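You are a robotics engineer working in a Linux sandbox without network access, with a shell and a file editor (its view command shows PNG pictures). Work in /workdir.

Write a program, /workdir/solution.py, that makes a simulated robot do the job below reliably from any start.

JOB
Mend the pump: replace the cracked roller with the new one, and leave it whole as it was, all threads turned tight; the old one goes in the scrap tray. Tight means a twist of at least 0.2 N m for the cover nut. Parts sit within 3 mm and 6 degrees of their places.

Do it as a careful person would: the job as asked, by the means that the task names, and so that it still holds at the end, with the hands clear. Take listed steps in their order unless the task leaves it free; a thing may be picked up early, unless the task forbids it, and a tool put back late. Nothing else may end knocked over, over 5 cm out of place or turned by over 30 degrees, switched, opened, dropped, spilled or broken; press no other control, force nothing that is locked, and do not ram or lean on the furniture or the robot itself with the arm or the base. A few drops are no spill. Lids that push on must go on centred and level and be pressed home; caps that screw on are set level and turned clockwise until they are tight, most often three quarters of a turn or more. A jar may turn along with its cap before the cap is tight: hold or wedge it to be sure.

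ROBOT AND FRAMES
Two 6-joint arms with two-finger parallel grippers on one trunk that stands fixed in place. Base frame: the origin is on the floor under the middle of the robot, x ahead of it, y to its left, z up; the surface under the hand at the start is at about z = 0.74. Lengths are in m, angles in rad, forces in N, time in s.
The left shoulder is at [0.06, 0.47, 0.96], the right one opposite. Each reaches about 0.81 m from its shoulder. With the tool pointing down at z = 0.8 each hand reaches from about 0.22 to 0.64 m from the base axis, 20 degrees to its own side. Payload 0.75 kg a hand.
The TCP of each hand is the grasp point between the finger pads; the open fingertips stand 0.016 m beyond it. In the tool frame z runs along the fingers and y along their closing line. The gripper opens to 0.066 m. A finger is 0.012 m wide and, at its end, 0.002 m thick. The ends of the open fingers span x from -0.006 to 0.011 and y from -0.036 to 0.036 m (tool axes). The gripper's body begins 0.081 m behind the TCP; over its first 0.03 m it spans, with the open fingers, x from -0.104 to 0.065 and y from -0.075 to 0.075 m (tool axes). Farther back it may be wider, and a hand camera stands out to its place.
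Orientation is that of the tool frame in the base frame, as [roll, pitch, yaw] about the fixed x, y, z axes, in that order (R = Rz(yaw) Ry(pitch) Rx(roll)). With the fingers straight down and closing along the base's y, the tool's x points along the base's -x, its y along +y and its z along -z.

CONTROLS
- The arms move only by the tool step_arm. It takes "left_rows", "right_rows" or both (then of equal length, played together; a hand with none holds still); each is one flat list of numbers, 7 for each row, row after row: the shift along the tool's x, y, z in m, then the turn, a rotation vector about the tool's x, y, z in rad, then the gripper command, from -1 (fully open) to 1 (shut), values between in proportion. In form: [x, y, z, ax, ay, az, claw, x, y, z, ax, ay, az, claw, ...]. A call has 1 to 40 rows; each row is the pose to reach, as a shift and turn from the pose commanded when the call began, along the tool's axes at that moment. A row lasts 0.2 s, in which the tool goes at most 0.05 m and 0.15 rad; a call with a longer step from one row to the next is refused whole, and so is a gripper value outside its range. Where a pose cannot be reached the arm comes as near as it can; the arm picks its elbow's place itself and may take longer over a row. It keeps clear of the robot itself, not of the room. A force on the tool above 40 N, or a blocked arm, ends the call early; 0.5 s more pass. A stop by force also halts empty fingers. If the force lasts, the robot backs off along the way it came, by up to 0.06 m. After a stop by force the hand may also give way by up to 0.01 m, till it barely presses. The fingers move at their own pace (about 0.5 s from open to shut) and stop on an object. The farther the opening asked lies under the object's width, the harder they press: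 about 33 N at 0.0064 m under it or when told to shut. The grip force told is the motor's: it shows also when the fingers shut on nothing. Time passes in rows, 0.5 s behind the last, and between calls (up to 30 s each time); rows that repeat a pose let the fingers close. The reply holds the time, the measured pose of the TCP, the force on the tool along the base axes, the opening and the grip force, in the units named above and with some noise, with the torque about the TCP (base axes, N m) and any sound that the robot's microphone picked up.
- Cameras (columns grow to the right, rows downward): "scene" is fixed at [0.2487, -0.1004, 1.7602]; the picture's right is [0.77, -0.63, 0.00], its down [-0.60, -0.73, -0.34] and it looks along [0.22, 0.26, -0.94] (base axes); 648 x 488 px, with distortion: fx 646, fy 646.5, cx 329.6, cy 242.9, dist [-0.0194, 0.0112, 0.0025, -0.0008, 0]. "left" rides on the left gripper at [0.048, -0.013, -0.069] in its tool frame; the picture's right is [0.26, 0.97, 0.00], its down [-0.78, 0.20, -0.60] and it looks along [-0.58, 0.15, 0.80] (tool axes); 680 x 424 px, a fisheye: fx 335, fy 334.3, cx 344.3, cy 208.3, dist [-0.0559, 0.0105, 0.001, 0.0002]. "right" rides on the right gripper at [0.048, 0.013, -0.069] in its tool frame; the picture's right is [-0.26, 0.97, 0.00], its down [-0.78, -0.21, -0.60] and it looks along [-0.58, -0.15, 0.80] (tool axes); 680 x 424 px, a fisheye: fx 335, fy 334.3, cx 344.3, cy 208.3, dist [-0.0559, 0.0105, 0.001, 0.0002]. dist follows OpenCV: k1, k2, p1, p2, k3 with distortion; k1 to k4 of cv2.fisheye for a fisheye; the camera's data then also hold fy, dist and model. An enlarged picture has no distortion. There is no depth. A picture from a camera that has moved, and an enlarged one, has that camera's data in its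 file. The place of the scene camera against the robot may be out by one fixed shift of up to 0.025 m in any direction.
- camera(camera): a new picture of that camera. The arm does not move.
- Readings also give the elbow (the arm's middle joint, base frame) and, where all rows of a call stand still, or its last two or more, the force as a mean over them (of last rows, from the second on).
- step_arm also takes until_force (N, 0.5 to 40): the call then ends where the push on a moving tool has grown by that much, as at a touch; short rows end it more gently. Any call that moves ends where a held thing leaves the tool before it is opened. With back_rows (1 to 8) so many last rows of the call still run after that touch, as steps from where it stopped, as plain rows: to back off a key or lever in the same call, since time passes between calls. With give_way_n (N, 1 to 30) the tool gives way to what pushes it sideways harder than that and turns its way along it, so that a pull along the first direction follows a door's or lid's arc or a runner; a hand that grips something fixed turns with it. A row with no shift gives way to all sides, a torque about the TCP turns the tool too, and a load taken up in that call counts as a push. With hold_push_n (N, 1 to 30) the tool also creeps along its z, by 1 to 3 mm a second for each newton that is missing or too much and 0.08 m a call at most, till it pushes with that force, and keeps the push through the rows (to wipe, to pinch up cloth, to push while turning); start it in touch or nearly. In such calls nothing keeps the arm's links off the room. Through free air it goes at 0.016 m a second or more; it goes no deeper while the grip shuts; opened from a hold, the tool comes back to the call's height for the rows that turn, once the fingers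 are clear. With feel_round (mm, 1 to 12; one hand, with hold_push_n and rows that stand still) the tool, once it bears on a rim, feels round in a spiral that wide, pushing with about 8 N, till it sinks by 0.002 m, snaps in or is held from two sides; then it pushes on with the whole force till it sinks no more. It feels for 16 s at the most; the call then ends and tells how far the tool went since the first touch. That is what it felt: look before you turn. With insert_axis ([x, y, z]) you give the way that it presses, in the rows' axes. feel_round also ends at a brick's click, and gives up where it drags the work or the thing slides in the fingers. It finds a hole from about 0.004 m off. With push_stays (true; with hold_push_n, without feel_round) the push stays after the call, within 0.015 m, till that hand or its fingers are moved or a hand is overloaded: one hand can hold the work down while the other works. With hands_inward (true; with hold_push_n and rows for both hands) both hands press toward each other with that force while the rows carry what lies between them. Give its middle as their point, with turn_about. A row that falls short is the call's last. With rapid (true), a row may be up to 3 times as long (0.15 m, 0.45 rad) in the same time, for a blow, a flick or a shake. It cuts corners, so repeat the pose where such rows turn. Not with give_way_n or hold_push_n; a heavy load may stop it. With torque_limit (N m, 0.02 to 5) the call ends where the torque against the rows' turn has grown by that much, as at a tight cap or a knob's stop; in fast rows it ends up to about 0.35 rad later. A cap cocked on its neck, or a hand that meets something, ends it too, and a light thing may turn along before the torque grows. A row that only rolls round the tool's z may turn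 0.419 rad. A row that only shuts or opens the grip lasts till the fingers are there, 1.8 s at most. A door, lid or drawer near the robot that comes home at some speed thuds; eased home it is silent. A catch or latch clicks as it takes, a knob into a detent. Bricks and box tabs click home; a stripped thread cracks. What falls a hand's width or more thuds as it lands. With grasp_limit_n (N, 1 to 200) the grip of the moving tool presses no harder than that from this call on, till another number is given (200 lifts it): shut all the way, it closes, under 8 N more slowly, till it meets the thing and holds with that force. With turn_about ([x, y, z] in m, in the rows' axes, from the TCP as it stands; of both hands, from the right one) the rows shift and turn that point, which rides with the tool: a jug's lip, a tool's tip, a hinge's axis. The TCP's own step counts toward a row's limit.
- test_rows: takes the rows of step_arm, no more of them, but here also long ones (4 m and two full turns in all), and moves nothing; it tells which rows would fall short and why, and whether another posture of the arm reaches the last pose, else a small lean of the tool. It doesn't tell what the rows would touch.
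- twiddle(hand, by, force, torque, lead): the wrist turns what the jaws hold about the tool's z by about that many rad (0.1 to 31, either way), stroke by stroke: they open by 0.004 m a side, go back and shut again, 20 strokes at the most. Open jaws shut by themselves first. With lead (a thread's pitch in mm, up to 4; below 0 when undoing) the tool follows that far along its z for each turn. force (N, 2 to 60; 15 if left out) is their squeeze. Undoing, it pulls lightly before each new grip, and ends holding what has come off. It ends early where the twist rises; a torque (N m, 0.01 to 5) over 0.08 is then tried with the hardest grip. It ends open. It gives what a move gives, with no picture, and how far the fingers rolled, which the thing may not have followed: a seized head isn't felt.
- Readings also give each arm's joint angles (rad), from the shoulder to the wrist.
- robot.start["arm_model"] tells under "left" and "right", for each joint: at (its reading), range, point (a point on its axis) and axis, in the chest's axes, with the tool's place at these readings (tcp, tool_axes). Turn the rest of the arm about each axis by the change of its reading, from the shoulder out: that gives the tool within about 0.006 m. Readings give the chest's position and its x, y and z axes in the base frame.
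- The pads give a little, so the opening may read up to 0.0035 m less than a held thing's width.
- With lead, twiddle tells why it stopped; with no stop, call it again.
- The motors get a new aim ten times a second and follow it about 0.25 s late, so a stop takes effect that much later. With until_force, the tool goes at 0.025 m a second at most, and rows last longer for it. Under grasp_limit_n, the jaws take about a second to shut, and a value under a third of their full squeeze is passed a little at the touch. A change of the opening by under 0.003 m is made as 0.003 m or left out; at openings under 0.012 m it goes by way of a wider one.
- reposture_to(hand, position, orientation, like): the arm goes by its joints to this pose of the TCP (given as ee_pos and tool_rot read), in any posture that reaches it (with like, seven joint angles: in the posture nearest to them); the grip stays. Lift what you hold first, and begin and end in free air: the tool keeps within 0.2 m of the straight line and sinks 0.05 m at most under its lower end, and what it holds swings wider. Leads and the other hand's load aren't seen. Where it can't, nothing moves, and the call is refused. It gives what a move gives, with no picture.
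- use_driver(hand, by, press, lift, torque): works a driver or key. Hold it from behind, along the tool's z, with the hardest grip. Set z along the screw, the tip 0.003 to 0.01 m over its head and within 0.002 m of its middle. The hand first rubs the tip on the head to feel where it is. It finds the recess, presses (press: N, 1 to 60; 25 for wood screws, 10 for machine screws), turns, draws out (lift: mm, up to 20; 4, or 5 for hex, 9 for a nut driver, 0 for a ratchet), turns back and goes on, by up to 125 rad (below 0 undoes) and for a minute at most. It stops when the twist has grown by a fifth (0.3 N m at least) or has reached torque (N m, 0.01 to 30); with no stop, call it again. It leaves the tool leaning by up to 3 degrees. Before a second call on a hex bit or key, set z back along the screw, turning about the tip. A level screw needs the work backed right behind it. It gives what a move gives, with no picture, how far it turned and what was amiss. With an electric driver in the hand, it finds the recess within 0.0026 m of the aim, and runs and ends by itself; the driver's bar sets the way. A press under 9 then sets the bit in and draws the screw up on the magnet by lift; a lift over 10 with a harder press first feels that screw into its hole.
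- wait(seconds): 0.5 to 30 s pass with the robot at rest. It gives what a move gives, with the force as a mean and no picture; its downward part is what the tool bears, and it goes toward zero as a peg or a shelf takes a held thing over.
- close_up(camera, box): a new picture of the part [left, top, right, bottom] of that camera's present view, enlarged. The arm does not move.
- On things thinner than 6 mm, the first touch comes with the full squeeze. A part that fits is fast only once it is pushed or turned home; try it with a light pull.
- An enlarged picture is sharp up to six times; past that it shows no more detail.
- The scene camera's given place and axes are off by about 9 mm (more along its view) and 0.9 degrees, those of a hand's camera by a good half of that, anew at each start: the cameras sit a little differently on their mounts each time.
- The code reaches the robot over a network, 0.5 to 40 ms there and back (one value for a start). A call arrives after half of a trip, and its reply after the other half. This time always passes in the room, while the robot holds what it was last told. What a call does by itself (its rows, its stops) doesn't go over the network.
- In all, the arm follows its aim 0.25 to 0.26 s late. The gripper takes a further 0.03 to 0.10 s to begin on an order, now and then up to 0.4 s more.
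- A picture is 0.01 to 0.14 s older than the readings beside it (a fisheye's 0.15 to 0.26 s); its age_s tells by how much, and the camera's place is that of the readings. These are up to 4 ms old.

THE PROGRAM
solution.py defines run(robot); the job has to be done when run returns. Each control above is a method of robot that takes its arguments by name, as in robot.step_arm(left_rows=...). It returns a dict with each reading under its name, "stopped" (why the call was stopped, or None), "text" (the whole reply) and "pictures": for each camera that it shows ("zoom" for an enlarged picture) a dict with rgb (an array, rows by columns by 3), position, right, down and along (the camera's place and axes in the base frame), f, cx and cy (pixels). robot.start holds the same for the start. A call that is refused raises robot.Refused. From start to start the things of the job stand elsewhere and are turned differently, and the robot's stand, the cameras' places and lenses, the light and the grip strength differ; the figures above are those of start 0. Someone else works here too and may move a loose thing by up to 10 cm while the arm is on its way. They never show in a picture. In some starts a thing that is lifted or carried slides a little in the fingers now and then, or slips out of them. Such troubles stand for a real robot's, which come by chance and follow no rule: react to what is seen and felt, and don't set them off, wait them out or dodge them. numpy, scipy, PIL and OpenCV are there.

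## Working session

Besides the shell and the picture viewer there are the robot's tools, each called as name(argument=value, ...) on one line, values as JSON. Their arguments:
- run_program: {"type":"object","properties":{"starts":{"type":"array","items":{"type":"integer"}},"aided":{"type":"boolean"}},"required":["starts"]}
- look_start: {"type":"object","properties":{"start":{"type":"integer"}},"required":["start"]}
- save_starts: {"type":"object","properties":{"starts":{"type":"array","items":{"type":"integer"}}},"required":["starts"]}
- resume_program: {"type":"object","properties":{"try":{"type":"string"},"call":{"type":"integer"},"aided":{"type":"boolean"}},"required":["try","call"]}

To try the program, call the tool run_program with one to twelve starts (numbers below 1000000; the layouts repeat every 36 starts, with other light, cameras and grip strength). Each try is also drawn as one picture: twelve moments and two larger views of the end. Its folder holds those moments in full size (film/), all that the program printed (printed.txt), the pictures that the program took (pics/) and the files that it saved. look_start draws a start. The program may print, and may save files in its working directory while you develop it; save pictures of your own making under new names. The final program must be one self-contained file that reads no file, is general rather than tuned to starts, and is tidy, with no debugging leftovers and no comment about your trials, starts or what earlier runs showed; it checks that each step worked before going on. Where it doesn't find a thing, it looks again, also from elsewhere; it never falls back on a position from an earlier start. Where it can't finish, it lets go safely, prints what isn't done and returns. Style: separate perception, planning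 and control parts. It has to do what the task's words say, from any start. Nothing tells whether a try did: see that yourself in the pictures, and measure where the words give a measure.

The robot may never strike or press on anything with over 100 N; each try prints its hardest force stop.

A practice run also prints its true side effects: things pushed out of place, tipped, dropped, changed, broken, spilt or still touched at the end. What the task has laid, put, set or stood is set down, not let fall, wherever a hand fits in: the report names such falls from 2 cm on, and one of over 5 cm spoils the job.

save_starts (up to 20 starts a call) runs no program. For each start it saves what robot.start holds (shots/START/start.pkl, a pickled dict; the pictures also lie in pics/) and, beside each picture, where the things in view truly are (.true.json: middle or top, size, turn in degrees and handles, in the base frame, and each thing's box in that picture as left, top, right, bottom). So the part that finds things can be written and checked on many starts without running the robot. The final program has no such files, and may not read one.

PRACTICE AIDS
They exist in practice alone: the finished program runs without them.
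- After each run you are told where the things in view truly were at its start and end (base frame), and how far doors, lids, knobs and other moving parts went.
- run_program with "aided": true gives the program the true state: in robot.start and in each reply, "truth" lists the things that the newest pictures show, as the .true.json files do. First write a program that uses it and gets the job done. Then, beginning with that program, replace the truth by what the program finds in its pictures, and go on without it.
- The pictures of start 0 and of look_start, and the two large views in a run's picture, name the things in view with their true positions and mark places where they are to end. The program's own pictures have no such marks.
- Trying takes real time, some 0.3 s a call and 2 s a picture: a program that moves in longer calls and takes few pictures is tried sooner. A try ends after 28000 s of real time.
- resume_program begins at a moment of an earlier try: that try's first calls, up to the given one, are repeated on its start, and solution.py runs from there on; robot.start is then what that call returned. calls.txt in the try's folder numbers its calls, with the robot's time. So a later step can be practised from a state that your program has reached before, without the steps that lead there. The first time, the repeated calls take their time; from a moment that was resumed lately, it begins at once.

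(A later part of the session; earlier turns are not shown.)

```bash
cd /workdir && cat src/h_hand.py
```

```text
# ============================================================================ control: the skills of a hand

THREAD = 6 * MM
STROKES_PER_THREAD = 36
TIGHT, TIGHT_ENOUGH = 0.32, 0.235
NUDGES = np.vstack([np.zeros((2, 2)), circle(1.5 * MM, 4)[[0, 2, 1, 3]]])


class Hand:
    """What one hand can do. Each skill raises Mishap where it does not come off."""

    def __init__(self, arm, scene):
        self.arm, self.scene, self.plan = arm, scene, Planner(arm, scene)

    # ---- going and looking

    def travel(self, target):
        *way, last = self.plan.route(target) if self.scene.pump else [target]
        for pose in way:
            self.arm.move(pose, rest=0)
        self.arm.move(last, 0.02, rest=3)

    def rise(self, height):
        self.arm.move(self.plan.within_reach(self.arm.pose.raised(height)), 0.01)

    def rest(self):
        self.travel(REST[self.arm.side])

    def calibrate(self):
        """Find how the camera sits on the hand, against a background on which the fingertips show."""
        if self.arm.side in self.scene.calibration.mounts:
            return
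        self.arm.set_grip(FULL_OPENING)
        fits, pictures = [], []
        for pose in self.plan.viewpoints()[:6]:
            self.travel(pose)
            fits.append(self.scene.see_mount(self.arm, pictures))
            if len(fits) > 1 and fits[-1][0] > 0.94:
                break
        self.scene.calibration.mounts[self.arm.side] = max(fits[1:], key=lambda fit: fit[0])[1]

    def search(self, *things, views=1):
        """Look from one viewpoint after another till these things have been seen, and the pump so many times."""
        self.calibrate()
        missing = list(things)
        for pose in self.plan.viewpoints():
            self.travel(pose)
            views -= self.scene.look(self.arm)
            missing = [thing for thing in missing if not (self.scene.pump and self.scene.see_loose(thing))]
            if not missing and views <= 0:
                return
        raise Mishap(f"the {missing[0].name if missing else 'pump'} is not to be found")

    def find(self, part):
        """Look for a lost part on the board, and failing that on its pin or stud."""
        try:
            self.search(part)
        except Mishap:
            if not part.seat:
                raise
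            self.over_seat(part.fitted())
            part.pose = part.seat.raised(self.offset_from_seat(part)[2])

    def look_at_pump(self, aside=None):
        if not self.scene.look(self.arm, aside):
            raise Mishap("the pump does not show")
        held = self.scene.held_by(self.arm)
        if held:
            self.check_grip(held)
            self.scene.see_in_hand(held)

    def look_at(self, thing):
        self.scene.look(self.arm)
        if not self.scene.see_on_bench(thing):
            thing.bearer = None
            raise Mishap(f"the {thing.name} is no longer where it was")

    def close_in(self, goal, look):
        """Go to a pose that depends on what is seen, till a look from there agrees with it."""
        for _ in range(4):
            target = goal()
            self.travel(self.plan.within_reach(target))
            look()
            if norm((goal().p - target.p)[:2]) < 7 * MM:
                return
        raise Mishap("the goal keeps moving")

    def over_seat(self, part):
        self.arm.set_grip(wide_enough(part))
        self.close_in(lambda: self.plan.seat_grip(part).raised(HOVER), lambda: self.look_at_pump(part))

    # ---- taking and putting

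    def check_grip(self, part):
        if abs(self.arm.opening - part.kind.width * MM) > 3 * MM:
            raise Mishap(f"the {part.name} is not in the fingers as it should be")

    def grip(self, part, goal, look):
        """Come down round a part, make sure that it is still there, and shut the fingers on it."""
        target = goal()
        self.arm.settle(target.raised(20 * MM), within=1.2 * MM, height=3 * MM)
        self.arm.settle(target)
        look()
        if norm(goal().p - target.p) > 4 * MM:
            raise Mishap(f"the {part.name} has moved")
        self.arm.settle(goal())
        self.arm.set_grip(SHUT, 3)
        if self.arm.opening < part.kind.width * MM / 2:
            part.bearer = None
        self.check_grip(part)

    def hold(self, part):
        self.scene.put(part, self.arm, self.scene.pose_of(part))
        part.square_up()

    def foot_level(self, part):
        return self.scene.pump.inverse()(self.scene.pose_of(part).p)[2]

    def take_from_pump(self, part):
        self.over_seat(part)
        self.grip(part, lambda: self.plan.seat_grip(part), lambda: self.look_at_pump(part))
        self.hold(part)
        self.draw_off(part)

    def draw_off(self, part):
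        """Lift a part straight off its pin or stud."""
        start = self.arm.pose
        for _ in range(12):
            if self.foot_level(part) > part.entry + 4 * MM:
                return self.check_grip(part)
            risen = self.arm.pose.p[2] - start.p[2]
            self.arm.move(start.raised(risen + (5 if risen < 4 * MM else 10) * MM), 0.003, rest=1)
        raise Mishap(f"the {part.name} does not come off")

    def take_from_bench(self, part, choose=None):
        """Pick a part up, by the best grasp or by one chosen for its pose; tells whether the hand stood upright."""
        def goal():
            nonlocal chosen, seen, kind
            if part.kind is not kind or norm(part.pose.p - seen.p) > 6 * MM:
                chosen, seen, kind = choose(part.pose), part.pose, part.kind
            if not chosen:
                raise Mishap(f"there is no way to get at the {part.name}")
            turn = wrap(part.pose.yaw - seen.yaw, kind.symmetry) if kind.symmetry else 0
            return chosen.turned(UP * turn, seen.p).shifted(part.pose.p - seen.p)

        chosen = seen = kind = None
        choose = choose or partial(self.plan.grasp, part)
        if not choose(part.pose):
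            self.arm.set_grip(FULL_OPENING)
            self.close_in(lambda: self.plan.overlook(part), lambda: self.look_at(part))
        self.arm.set_grip(wide_enough(part))
        self.close_in(lambda: goal().raised(HOVER), lambda: self.look_at(part))
        self.grip(part, goal, lambda: self.look_at(part))
        self.hold(part)
        self.rise(25 * MM)
        self.check_grip(part)
        return angle_between(chosen.axis, -UP) < 3 * DEG

    def stand_up(self, roller):
        """Lay the held roller down, take it by one end with the hand leaning, and set it down leaning the other way."""
        laying = self.plan.turning_place(roller)
        self.set_down(roller, laying)
        self.take_from_bench(roller, lambda pose: end_grip(pose, laying.yaw, STEEP))
        lying, tool = self.scene.pose_of(roller), self.arm.pose
        foot = lying((0, math.copysign(18 * MM, lying.R[:, 1] @ tool.axis), 11 * MM))
        self.scene.put(roller, self.arm, Pose(foot, rot(2 * STEEP * tool.R[:, 1])))
        roller.kind = roller.standing
        self.park(roller)

    def set_down(self, part, tool):
        """Lower the held part till the ground takes it, at about this pose of the tool, and let go."""
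        self.travel(self.plan.within_reach(tool.raised(22 * MM)))
        self.check_grip(part)
        self.arm.settle(tool.raised(7 * MM), within=2 * MM, height=2 * MM)
        for depth in np.arange(0, 17, 2) * MM:
            before = self.arm.pose.p[2]
            self.arm.move(tool.raised(-depth), 0.003, rest=1, free=False)
            if before - self.arm.pose.p[2] < 0.8 * MM and self.arm.pose.p[2] - tool.p[2] + depth > 2.5 * MM:
                break
        self.check_grip(part)
        pose = self.scene.pose_of(part)
        self.arm.let_go(wide_enough(part))
        self.scene.put(part, BENCH, Pose(pose.p, swing(pose.axis, UP) @ pose.R))
        self.rise(HOVER)

    def park(self, part, taker=None):
        self.set_down(part, self.plan.parking(part, taker) @ part.pose.inverse())
        self.look_at(part)

    def put_in_pump(self, part, above_seat=0.0, push=6 * MM):
        """Lead the held part over its pin or stud and down to rest; push is how far the aim may lead it."""
        def tool(level, nudge=(0, 0)):
            seated = self.plan.seated(part).shifted((*nudge, level - part.seat.p[2]))
            return self.plan.within_reach(seated @ part.pose.inverse(), part.pose.p)

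        rest = part.seat.p[2] + above_seat
        self.close_in(lambda: tool(self.scene.pump_height + 22 * MM), self.look_at_pump)
        for nudge in NUDGES:
            self.close_in(lambda: tool(part.entry + 12 * MM), self.look_at_pump)
            if self.lower(part, partial(tool, nudge=nudge), rest, push):
                break
            self.draw_off(part)
        else:
            raise Mishap(f"the {part.name} does not go on")
        self.check_grip(part)
        self.arm.let_go(wide_enough(part))
        part.bearer, part.pose = PUMP, part.seat.raised(above_seat)

    def lower(self, part, tool, rest, push):
        """Go down in stages; tells whether the part got to rest rather than stood on something."""
        arm = self.arm
        ready = arm.swung(arm.joints_for(tool(part.entry - 1 * MM)), 5.5 * MM)
        arm.settle(self.scene.calibration.tool(arm.side, ready), within=0.5 * MM, patience=8)
        level = part.entry - 4 * MM
        arm.sink(self.foot_level(part) - level)
        if self.foot_level(part) > part.entry - 2 * MM:
            level -= 2.5 * MM
            arm.sink(self.foot_level(part) - level)
        while True:
            foot = self.foot_level(part)
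            if foot - level > (push if foot < part.entry - 1.5 * MM else 5 * MM) or level < rest - push + 4 * MM:
                return abs(foot - rest) < 2.5 * MM
            level = min(max(level - 6 * MM, rest - 2.5 * MM), level - 2.5 * MM)
            arm.move(tool(level), 0.003, rest=1, free=False)

    def offset_from_seat(self, part):
        """How far a part is from its seat, seen from where the hand is or else from a little higher."""
        for _ in range(3):
            self.look_at_pump(part)
            offset = self.scene.see_on_pump(part)
            if offset is not None:
                return offset
            self.rise(15 * MM)
        part.bearer = None
        raise Mishap(f"the {part.name} does not show in its place")

    def check_home(self, part):
        self.rise(20 * MM)
        offset = self.offset_from_seat(part)
        if norm(offset[:2]) > 2.5 * MM or abs(offset[2]) > 1.8 * MM:
            part.pose = part.seat.shifted(offset)
            raise Mishap(f"the {part.name} is not home")

    def get_clear(self):
        """After a mishap: leave a held part on its pin or stud or else on the board, and look at the pump afresh."""
        arm, held = self.arm, self.scene.held_by(self.arm)
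        if held:
            arm.set_grip(SHUT, 2)
            foot = self.scene.pump.inverse()(self.scene.pose_of(held).p)
            if arm.opening < held.kind.width * MM / 2:
                held.bearer = None
            elif norm((foot - held.seat.p)[:2]) < 8 * MM and foot[2] < held.entry - 2 * MM:
                held.fitted()
        if not self.scene.held_by(arm):
            arm.let_go(max(arm.opening, 36 * MM))
        self.search()
        if self.scene.held_by(arm):
            self.park(held)

    # ---- turning the nuts

    def nut_height(self, nut):
        nut.pose = nut.seat.raised(float(np.clip(self.offset_from_seat(nut)[2], 0, THREAD)))
        return nut.pose.p[2] - nut.seat.p[2]

    def begin_stroke(self, nut, way):
        """Open fingers round the nut, turned back by half a stroke; way is 1 to undo and -1 to do up."""
        self.arm.settle(self.plan.seat_grip(nut) @ Pose().spun(way * STROKE / 2), height=2 * MM, patience=3)
        return self.arm.slack()

    def spin(self, nut, way, strokes=4):
        """Turn a nut by some quick strokes of the wrist, with a light grip."""
        start = self.begin_stroke(nut, way)
        aims = [start + way * STROKE * third / 3 * ROLL for third in (0, 1, 2, 3, 3, 3, 2, 1, 0, 0)]
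        grips = [(NUT.width - (4 if way > 0 else 2.5)) * MM] * 5 + [(NUT.width + 7) * MM] * 5
        if not self.arm.send(aims * strokes, grips * strokes, may_stop=True):
            self.arm.let_go(grips[-1])

    def unscrew(self, nut):
        """Turn a nut till it has risen by its thread and rises no more."""
        self.over_seat(nut)
        self.arm.settle(self.plan.seat_grip(nut))
        height = self.nut_height(nut)
        for _ in range(14):
            before = height
            self.spin(nut, 1)
            self.spin(nut, 1)
            height = self.nut_height(nut)
            if height > THREAD - 1 * MM and height - before < 0.6 * MM:
                return
        raise Mishap(f"the {nut.name} does not come loose")

    def run_down(self, nut):
        """Spin a nut down to within about a turn of its seat."""
        for _ in range(12):
            left = int((self.nut_height(nut) - 1 * MM) / THREAD * STROKES_PER_THREAD)
            if left < 3:
                return
            for strokes in (min(left, 4), min(left - 4, 4)):
                if strokes > 0:
                    self.spin(nut, -1, strokes)
        raise Mishap(f"the {nut.name} does not take its thread")

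    def tighten(self, nut):
        """Turn a nut stroke by stroke till it meets the cover, then slowly till it is tight."""
        bearing = False
        for _ in range(24):
            start, twist = self.begin_stroke(nut, -1), 0.0
            idle = np.mean([self.twist_after(0) for _ in range(6)]) if bearing else 0.0
            self.arm.send([start] * 3, [SHUT] * 3)
            self.check_grip(nut)
            if bearing:
                twist = self.wring(idle)
                bearing = twist > 0.12
            else:
                aims = [start - STROKE * sixth / 6 * ROLL for sixth in range(1, 7)]
                bearing = not self.arm.send(aims, may_stop=True, torque_limit=0.15)
            self.arm.let_go((NUT.width + 7) * MM)
            if twist >= TIGHT_ENOUGH:
                nut.fitted()
                return
        raise Mishap(f"the {nut.name} does not get tight")

    def twist_after(self, turn):
        """Roll the wrist clockwise and tell the twist against it (N m)."""
        self.arm.send([self.arm.aim - turn * ROLL] * 3)
        return -self.arm.torque @ self.arm.read_pose.axis

    def wring(self, idle):
        """Twist the gripped nut in small steps till it is tight or the twist grows no more; tells the most twist."""
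        twists, means = [], []
        for _ in range(int(STROKE / (1.5 * DEG))):
            twists.append(self.twist_after(1.5 * DEG) - idle)
            means.append(sum(twists[-3:]) / 3)
            if means[-1] > TIGHT or max(means) > TIGHT_ENOUGH and np.argmax(means) < len(means) - 8:
                break
        return float(max(means))

    def tow_pump(self, nut, shift):
        """Draw or push the pump over the board by one of its nuts."""
        self.over_seat(nut)
        self.grip(nut, lambda: self.plan.seat_grip(nut), lambda: self.look_at_pump(nut))
        start = self.arm.pose
        self.arm.drag(shift)
        self.arm.let_go(wide_enough(nut))
        self.scene.pump = towed(self.scene.pump, nut, (self.arm.pose.p - start.p) * (1, 1, 0))
        self.scene.calibration.doubt_pump(4 * MM, 3 * DEG, self.scene.pump)
        self.rise(HOVER)
        self.look_at_pump()
```

```bash
cd /workdir && cat src/g_arm.py src/f_plan.py
```

```text
# ============================================================================ control: one arm

FULL_OPENING = 0.066
SHUT = 0.0
SHOULDER, ROLL = np.eye(6)[[1, 5]]


class Arm:
    """Moves one hand to true poses, making up for the friction of its joints."""
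    FRICTION = np.array([1.8, 12.5, 4.0, 0.8, 0.7, 1.0]) * 1e-3
    CAUTION = np.array([20.0, 20.0, 30.0, 10.0, 15.0, 40.0]) * 1e-3

    def __init__(self, robot, side, calibration):
        self.robot, self.side, self.calibration = robot, side, calibration
        self.chain = calibration.chains[side]
        self.ways, self.grip = np.zeros(6), FULL_OPENING
        self.read(robot.start)
        self.aim = self.q.copy()

    def read(self, reply):
        def value(name):
            return np.array(reply[f"{self.side}_{name}"], float)

        self.reply = reply
        self.read_pose = Pose(value("ee_pos"), Rotation.from_euler("xyz", value("tool_rot")).as_matrix())
        self.q = self.chain.inverse(self.read_pose, value("joint angles")[self.chain.used])
        self.opening, self.squeeze = float(value("gripper_width")), float(value("gripper_force"))
        self.force, self.torque = value("ft_force"), value("ft_torque")

    @property
    def pose(self):
        return self.calibration.tool(self.side, self.q)

    def joints_for(self, pose, near=None):
        """The joint readings at which the tool truly has this pose."""
        near = self.q if near is None else near
        true = self.chain.inverse(pose, near + self.calibration.joint_errors(self.side, near))
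        return true - self.calibration.joint_errors(self.side, true)

    def send(self, aims, grips=None, may_stop=False, **options):
        """Play joint aims as rows and tell whether they ran to the end. After a stop the aim is where the arm rests."""
        origin = self.chain.forward(self.aim)[0].inverse()
        grips = [self.grip] * len(aims) if grips is None else grips
        rows = []
        for aim, grip in zip(aims, grips):
            step = origin @ self.chain.forward(aim)[0]
            rows += [*step.p, *rotvec(step.R), np.clip(1 - 2 * grip / FULL_OPENING, -1, 1)]
        reply = self.robot.step_arm(**{f"{self.side}_rows": [round(float(x), 6) for x in rows]}, **options)
        self.read(reply)
        stopped = reply["stopped"] or ("out of reach" if "out of reach" in reply["text"] else None)
        self.aim, self.grip = (self.q if stopped else aims[-1]).copy(), grips[-1]
        if stopped and not may_stop:
            raise Mishap(stopped)
        return not stopped

    def line(self, target, step):
        """Joint readings along a straight line to the target, eased in and out.

        The wrist rolls the way that stays inside its range.
        """
        start, q = self.pose, self.q
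        tilt = rotvec(swing(start.axis, target.axis))
        tilted = Pose(target.p, rot(tilt) @ start.R)
        roll = wrap(self.joints_for(target)[5]) - self.joints_for(tilted)[5]
        count = max(1, math.ceil(max(norm(target.p - start.p) / step, math.hypot(norm(tilt), roll) / 0.13)))
        weights = np.ones(count) if count < 3 else np.concatenate([[0.5], np.ones(count - 1), [0.5]])
        path = []
        for part in np.cumsum(weights) / weights.sum():
            q = self.joints_for(Pose(start.p + part * (target.p - start.p), rot(part * tilt) @ start.R), q)
            path.append(q + part * roll * ROLL)
        return path

    def against_friction(self, path):
        """Aims that lead each joint by its friction the way that it has to go."""
        turning_point, aims = self.q, []
        for q in path:
            ahead = (q - turning_point) * self.ways > 0
            going = ahead | (np.abs(q - turning_point) > 0.7e-3)
            self.ways = np.where(going, np.sign(q - turning_point), self.ways)
            turning_point = np.where(going, q, turning_point)
            aims.append(q + self.ways * self.FRICTION)
        return aims

    def follow(self, path, rest=1, free=True):
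        """Go along a path. In free air, further rows are reckoned from where the joints have come to rest."""
        aims = self.against_friction(path)
        aims = [*self.steps_to(aims[0])[:-1], *aims, *aims[-1:] * rest]
        for first in range(0, len(aims), 40):
            self.send(aims[first:first + 40])
        if free and rest:
            self.aim = self.q + self.ways * self.FRICTION

    def steps_to(self, aim):
        gap = difference(self.chain.forward(aim)[0], self.chain.forward(self.aim)[0])
        count = math.ceil(max(norm(gap[:3]) / 0.03, norm(gap[3:]) / 0.14, 1))
        return list(np.linspace(self.aim, aim, count + 1)[1:])

    def move(self, target, step=0.03, rest=2, free=True):
        self.follow(self.line(target, step), rest, free)

    def settle(self, target, within=0.6 * MM, height=1.5 * MM, patience=4):
        """Go to a pose and correct till the readings agree with it; after some tries, less will do."""
        change = difference(target, self.pose)
        if norm(change[:3]) > 5 * MM or norm(change[3:]) > 2 * DEG:
            self.move(target, 0.012)
        scale = 1 / np.array([within, within, height, 0.8 * DEG, 0.8 * DEG, 0.8 * DEG])
        for allowed in (*np.ones(patience), *np.geomspace(1.2, 4.5, 8)):
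            miss = difference(target, self.pose) * scale
            if max(norm(miss[:2]), abs(miss[2]), norm(miss[3:])) < allowed:
                return
            slopes = self.chain.forward(self.q)[1] * scale[:, None]
            change = np.linalg.solve(slopes.T @ slopes + np.diag(self.CAUTION ** -2), slopes.T @ miss)
            self.follow([self.q + 0.85 * change])
        raise Mishap("the hand does not get to its place")

    def swung(self, q, height):
        """These joint readings, with the hand so much higher by a turn of the shoulder alone."""
        return q + SHOULDER * height / self.chain.forward(q)[1][2, 1]

    def sink(self, depth):
        """Lower the hand by the shoulder alone, so that its way does not depend on which joints stick."""
        rows = max(1, math.ceil(depth / (2.5 * MM)))
        self.follow(np.linspace(self.q, self.swung(self.q, -depth), rows + 1)[1:], free=False)

    def drag(self, shift):
        """Pull a heavy thing sideways; the aim goes on ahead for as long as the hand stays behind."""
        goal, ahead, way = self.pose.p + shift, self.pose, unit(shift)
        while (goal - self.pose.p) @ way > 1 * MM and norm(ahead.p - self.pose.p) < 45 * MM:
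            ahead = ahead.shifted(4 * MM * way)
            if not self.send(self.against_friction([self.joints_for(ahead)]), may_stop=True):
                return

    def slack(self):
        """The aim at which no joint pushes either way."""
        self.ways = np.zeros(6)
        return self.q

    def set_grip(self, opening, rows=1):
        self.send([self.aim] * rows, [opening] * rows)

    def let_go(self, opening):
        """Take the strain off, then open."""
        aims = self.steps_to(self.slack())
        self.send(aims + aims[-1:] * 3, [self.grip] * (len(aims) + 1) + [opening] * 2, may_stop=True)
        if self.opening < opening - 3 * MM:
            self.set_grip(opening, 3)


# ============================================================================ planning

SPARE_REACH = 13 * MM
MOST_TOW, NEAR_ITS_PLACE = 75 * MM, 38 * MM
HOVER = 40 * MM
STROKE = 60 * DEG
STEEP = 38 * DEG
VIEWPOINTS = {
    "left": [(0.27, 0.17, 180), (0.42, 0.40, 90), (0.27, 0.02, 180), (0.27, 0.36, 180), (0.48, 0.22, 90),
             (0.42, 0.14, -90)],
    "right": [(0.27, -0.02, 180), (0.42, -0.12, -90), (0.27, -0.15, 180)],
}
REST = {"left": Pose((0.30, 0.42, 1.08), upright(math.pi)), "right": Pose((0.30, -0.35, 1.08), upright(math.pi))}
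# From strict to lax: gap to the neighbours, room for the hand, distance from the shoulder, may overhang the board.
PARKING_DEMANDS = [(24 * MM, 8 * MM, 0.53, False), (16 * MM, 5 * MM, 0.56, False), (10 * MM, 3 * MM, 0.63, False),
                   (10 * MM, 3 * MM, 0.63, True), (5 * MM, 1 * MM, 0.63, True)]
ROTOR = Prism("steel", 29, 82, PIN_TOP)
CLUTTER_HEIGHT = 75 * MM


def clearance(points, bodies):
    """How far each point is from the nearest body, taking these as solid down to the board."""
    least = np.full(len(points), np.inf)
    for body in bodies:
        local = body.pose.inverse()(points) / MM
        for solid in body.solids:
            if isinstance(solid, Prism):
                aside, above = solid.distance(local), local[:, 2] - solid.top
                gap = np.where((aside > 0) & (above > 0), np.hypot(aside, above), np.maximum(aside, above))
                least = np.minimum(least, gap * MM)
    return least


def at_cells(values, points):
    """The values of a map of the bench under these points."""
    cells = np.clip(np.round((points[:, :2] - GRID[0, 0]) / CELL).astype(int), 0, np.array(values.shape) - 1)
    return values[cells[:, 0], cells[:, 1]]


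def grip_pose(part, pose, heading, lean=0.0):
    """The tool's pose for holding a part that stands at pose; the hand leans about its closing line."""
    tool = Pose(pose((0, 0, part.kind.grip_level * MM)), upright(heading))
    return tool.turned(tool.R[:, 1] * lean, tool(PADS))


def end_grip(pose, heading, lean):
    """The tool's pose for holding a lying roller near one end; the other end points along the heading."""
    heading += wrap(pose.yaw + math.pi / 2 - heading, math.pi)
    tool = Pose(pose.p + rot_z(heading) @ (-10 * MM, 0, 24 * MM), upright(heading))
    return tool.turned(tool.R[:, 1] * lean, tool(PADS))


def wide_enough(part):
    return (part.kind.width + 12) * MM


def towed(pump, nut, shift):
    """The pump's pose after one of its nuts has been moved; its other end trails like a cart's axle."""
    hitch = pump(nut.seat.p * (1, 1, 0))
    drawbar = 1.8 * (hitch - pump.p)
    return pump.turned(np.cross(drawbar, shift) * UP / (drawbar @ drawbar), hitch).shifted(shift)


class Planner:
    """Chooses poses and ways for one arm from what is known of the scene."""

    def __init__(self, arm, scene):
        self.arm, self.scene = arm, scene

    def viewpoints(self):
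        return [self.within_reach(Pose((x, y, 1.05), upright((heading + turn) * DEG)))
                for turn in (0, -35) for x, y, heading in VIEWPOINTS[self.arm.side]]

    def overlook(self, part):
        """A viewpoint straight over a thing on the board."""
        place = part.pose.raised(self.scene.pump_height + 45 * MM).p
        return Pose(place, upright(self.inward(place)))

    def inward(self, point):
        """The heading from a point to the shoulder."""
        x, y, _ = self.arm.chain.shoulder - point
        return math.atan2(y, x)

    def leaning_out(self, pose, angle, about=(0, 0, 0)):
        return pose.turned(rot_z(self.inward(pose.p)) @ (0, angle, 0), pose(about))

    def within_reach(self, pose, about=(0, 0, 0)):
        """The same place for a point of the tool, with the hand leaning as far as it must to get there."""
        poses = (self.leaning_out(pose, lean * DEG, about) for lean in np.arange(0, 45, 0.5))
        return next((pose for pose in poses if self.arm.chain.spare_reach(pose) > SPARE_REACH), pose)

    def reaches(self, pose, spare=SPARE_REACH):
        if self.arm.chain.spare_reach(pose) < spare:
            return False
        q = wrap(self.arm.joints_for(pose, self.arm.q + wrap(pose.yaw - self.arm.pose.yaw) * ROLL))
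        low, high = self.arm.chain.range.T
        margin = np.array([0.1, 0.08, 0.1, 0.1, 0.1, 0.3])
        return bool(np.all((q > low + margin) & (q < high - margin)))

    def obstacles(self, but=None):
        scene = self.scene
        return [Body([*scene.pump_solids(but), ROTOR], scene.pump), *scene.loose_bodies((BENCH,), but)]

    def hand_room(self, tool, opening, obstacles, board):
        """The least gap between the hand and the things, less what the hand may be off at that point."""
        local = hand_points(opening)
        points = tool(local)
        height = points[:, 2] - self.scene.level
        over_clutter = ~at_cells(board, points) & (local[:, 2] < -0.06)
        gaps = np.minimum(clearance(points, obstacles), np.where(over_clutter, height - CLUTTER_HEIGHT, 10 * height))
        return float(np.min(gaps - 0.04 * np.linalg.norm(local, axis=1)))

    def route(self, target):
        """Up over everything, across and straight down."""
        start, scene = self.arm.pose, self.scene
        if norm((target.p - start.p)[:2]) < 15 * MM and norm(difference(target, start)[3:]) < 12 * DEG:
            return [target]
        held = scene.held_by(self.arm)
        hang = max(18 * MM, held.pose.p[2] + 0.1 * held.kind.radius * MM) if held else 18 * MM
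        level = scene.level + scene.pump_height + 22 * MM + hang
        return [self.within_reach(pose.raised(level - pose.p[2])) for pose in (start, target)
                if pose.p[2] < level] + [target]

    def upright_grip(self, part):
        pose = self.scene.pump @ (part.pose if part.bearer == PUMP else part.seat)
        heading = pose.yaw + part.heading
        return grip_pose(part, pose, heading + math.pi * (abs(wrap(heading - self.inward(pose.p))) > 125 * DEG))

    def seat_grip(self, part):
        """The tool's pose for a part in the pump."""
        return self.within_reach(self.upright_grip(part), PADS)

    def seated(self, part):
        """The pose in which the held part is to sit in the pump, turned so that the hand has its usual heading."""
        seat = self.scene.pump @ part.seat
        turn = wrap(self.upright_grip(part).yaw - (seat @ part.pose.inverse()).yaw)
        symmetry = part.kind.symmetry
        return seat.spun(round(turn / symmetry) * symmetry if symmetry else turn)

    def grasp(self, part, pose, most_lean=24 * DEG, obstacles=None, least_room=1 * MM):
        """The best way to take a thing that stands on the board at this pose, or None."""
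        obstacles, board = obstacles or self.obstacles(part), self.scene.board()
        symmetry = part.kind.symmetry
        if symmetry:
            first = pose.yaw + part.heading
            skews = np.arange(-28, 29, 14) * DEG if part.lying else [0.0]
            turns = [(wrap(turn) + skew, skew) for turn in np.arange(0, 2 * math.pi - 0.01, symmetry) for skew in skews]
        else:
            first, turns = self.inward(pose.p), [(turn * DEG, 0.0) for turn in range(-150, 151, 6)]
        leans = [lean for lean in np.arange(-24, 25, 4) * DEG if abs(lean) <= most_lean + 1e-6]
        best, least = None, np.inf
        for cost, turn, lean in sorted((0.1 * abs(turn) + abs(skew) + 5 * abs(lean), turn, lean)
                                       for turn, skew in turns for lean in leans):
            tool = grip_pose(part, pose, first + turn, lean)
            if cost < least and self.arm.chain.spare_reach(tool) > SPARE_REACH:
                room = self.hand_room(tool, wide_enough(part), obstacles, board)
                cost += 60 * max(0.0, 8 * MM - room)
                if room > least_room and cost < least and self.reaches(tool):
                    best, least = tool, cost
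        return best

    def bare_places(self, part, obstacles, gap, radius, overhang=False):
        """Poses on the bare board where a thing has this gap to its neighbours, nearest to the pump first."""
        scene = self.scene
        room = ndimage.distance_transform_edt(scene.board() & (overhang | (scene.floor > 0))) * CELL
        skin = np.vstack([prism.skin()[::4] for prism in part.kind.prisms]) * (MM, MM, 0)
        support = skin * (0.55 if overhang else 1)
        places = cell_points(scene.level)[::3, ::3].reshape(-1, 3)
        far = np.linalg.norm((places - self.arm.chain.shoulder)[:, :2], axis=1)
        places = places[(far > 0.24) & (far < radius) & (at_cells(room, places) > 20 * MM)
                        & (clearance(places, obstacles) > gap + 10 * MM)]
        heading = part.pose.inverse().yaw if part.bearer is self.arm else part.heading
        yaws = scene.pump.yaw + np.arange(16) * math.pi / 8
        for place in places[np.argsort(np.linalg.norm(places - scene.pump.p, axis=1))]:
            for yaw in sorted(yaws, key=lambda yaw: abs(wrap(yaw + heading - self.inward(place))))[:12]:
                pose = Pose(place, rot_z(yaw))
                if at_cells(room, pose(support)).min() > 7 * MM and clearance(pose(skin), obstacles).min() > gap:
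                    yield pose
                elif part.kind is not COVER:
                    break

    def parking(self, part, taker=None):
        """Where to set a part down so that this arm can take it again, or the other arm's planner, the taker."""
        scene, board = self.scene, self.scene.board()
        obstacles = self.obstacles(part)
        if scene.cover.bearer == PUMP and part is not scene.cover:
            obstacles.append(Body(COVER.solids, self.parking(scene.cover)))
        grip = part.pose.inverse() if part.bearer is self.arm else grip_pose(part, Pose(), part.heading)
        for gap, room, radius, overhang in PARKING_DEMANDS:
            for pose in self.bare_places(part, obstacles, gap, radius, overhang):
                tool = self.within_reach(pose @ grip) if taker else pose @ grip
                if (self.arm.chain.spare_reach(tool) > SPARE_REACH
                        and angle_between(tool.axis, (pose @ grip).axis) < 12 * DEG
                        and (not taker or taker.arm.chain.spare_reach(taker.leaning_out(pose @ grip, 15 * DEG)) > 0)
                        and self.hand_room(tool.raised(4 * MM), wide_enough(part), obstacles, board) > room
                        and self.reaches(tool) and self.leaves_way(part, pose, gap)
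                        and (taker or self).grasp(part, pose, 20 * DEG if taker else 0, obstacles, room)):
                    return tool @ grip.inverse()
        raise Mishap(f"there is no room to set down the {part.name}")

    def leaves_way(self, part, pose, gap):
        """Whether the new roller can still be taken with a part set down here."""
        spare, body = self.scene.spare, Body(part.kind.solids, pose)
        if spare.bearer != BENCH or part is spare:
            return True
        if clearance(spare.pose.p[None], [body])[0] > (35 + 0.5 * part.kind.height) * MM:
            return True
        return gap < 12 * MM and bool(self.grasp(spare, spare.pose, 12 * DEG, [*self.obstacles(spare), body], 4 * MM))

    def turning_place(self, roller):
        """The tool's pose for laying a held roller where the hand can take it again leaning steeply."""
        obstacles, board = self.obstacles(roller), self.scene.board()
        for pose in self.bare_places(roller, obstacles, 20 * MM, 0.58):
            tool = pose @ roller.pose.inverse()
            tools = (tool.raised(4 * MM), end_grip(pose, tool.yaw, STEEP))
            if all(self.hand_room(each, wide_enough(roller), obstacles, board) > 5 * MM
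                   and self.reaches(each) and self.reaches(each.raised(0.18)) for each in tools):
                return tool
        raise Mishap(f"there is no room to stand up the {roller.name}")

    def scrap_pose(self, part):
        """The tool's pose that has the held thing on the tray's floor, or None if that is out of reach."""
        tray, obstacles, board = self.scene.tray.pose, self.obstacles(self.scene.tray), self.scene.board()
        grip, options = part.pose.inverse(), []
        for x, y in ((0, 0), (20, 0), (-20, 0), *mirrored((15, 10))):
            place = tray(np.array([x, y, TRAY_FLOOR]) * MM)
            for turn in np.arange(-120, 121, 30) * DEG:
                plumb = Pose(place, rot_z(self.inward(place) + turn - grip.yaw)) @ grip
                tool = self.within_reach(plumb)
                tilt = angle_between((tool @ part.pose).axis, UP)
                foot = (tool @ part.pose).p - UP * part.kind.radius * MM * math.sin(tilt)
                tool = tool.shifted((place - foot) * (0.5, 0.5, 1))
                if tilt < 32 * DEG and self.reaches(tool, SPARE_REACH / 2):
                    room = self.hand_room(tool, wide_enough(part), obstacles, board)
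                    options.append((tilt + 0.05 * abs(turn) + 0.003 * math.hypot(x, y) - 40 * min(room, 8 * MM),
                                    room, tool))
        options = [option for option in options if option[1] > 1 * MM]
        return min(options, key=lambda option: option[0])[2] if options else None

    def tow(self, place):
        """A nut by which to draw the pump nearer and the shift; None if the hand can stand upright on the far nut.

        The pump stays near its first place and clear of the things on the board.
        """
        scene, chain = self.scene, self.arm.chain
        near, far = scene.nuts
        if chain.spare_reach(self.upright_grip(far)) > SPARE_REACH - 7 * MM:
            return None
        room = self.hand_room(self.seat_grip(far), wide_enough(far), self.obstacles(far), scene.board())
        nut = far if room > 2 * MM else near
        way = rot_z(self.inward(scene.pose_of(nut).p))[:, 0]
        grip, rim = scene.pump.inverse() @ self.upright_grip(far), DRIVE.solids[0].skin() * (MM, MM, 0)
        things = scene.loose_bodies((BENCH,))
        gap = min(12 * MM, clearance(scene.pump(rim), things).min())
        for length in np.arange(1, MOST_TOW / MM) * MM:
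            pump = towed(scene.pump, nut, length * way)
            if (chain.spare_reach(pump @ grip) > SPARE_REACH + 4 * MM or norm((pump.p - place)[:2]) > MOST_TOW
                    or clearance(pump(rim), things).min() < gap):
                break
        return (nut, length * way) if length > 5 * MM else None
```

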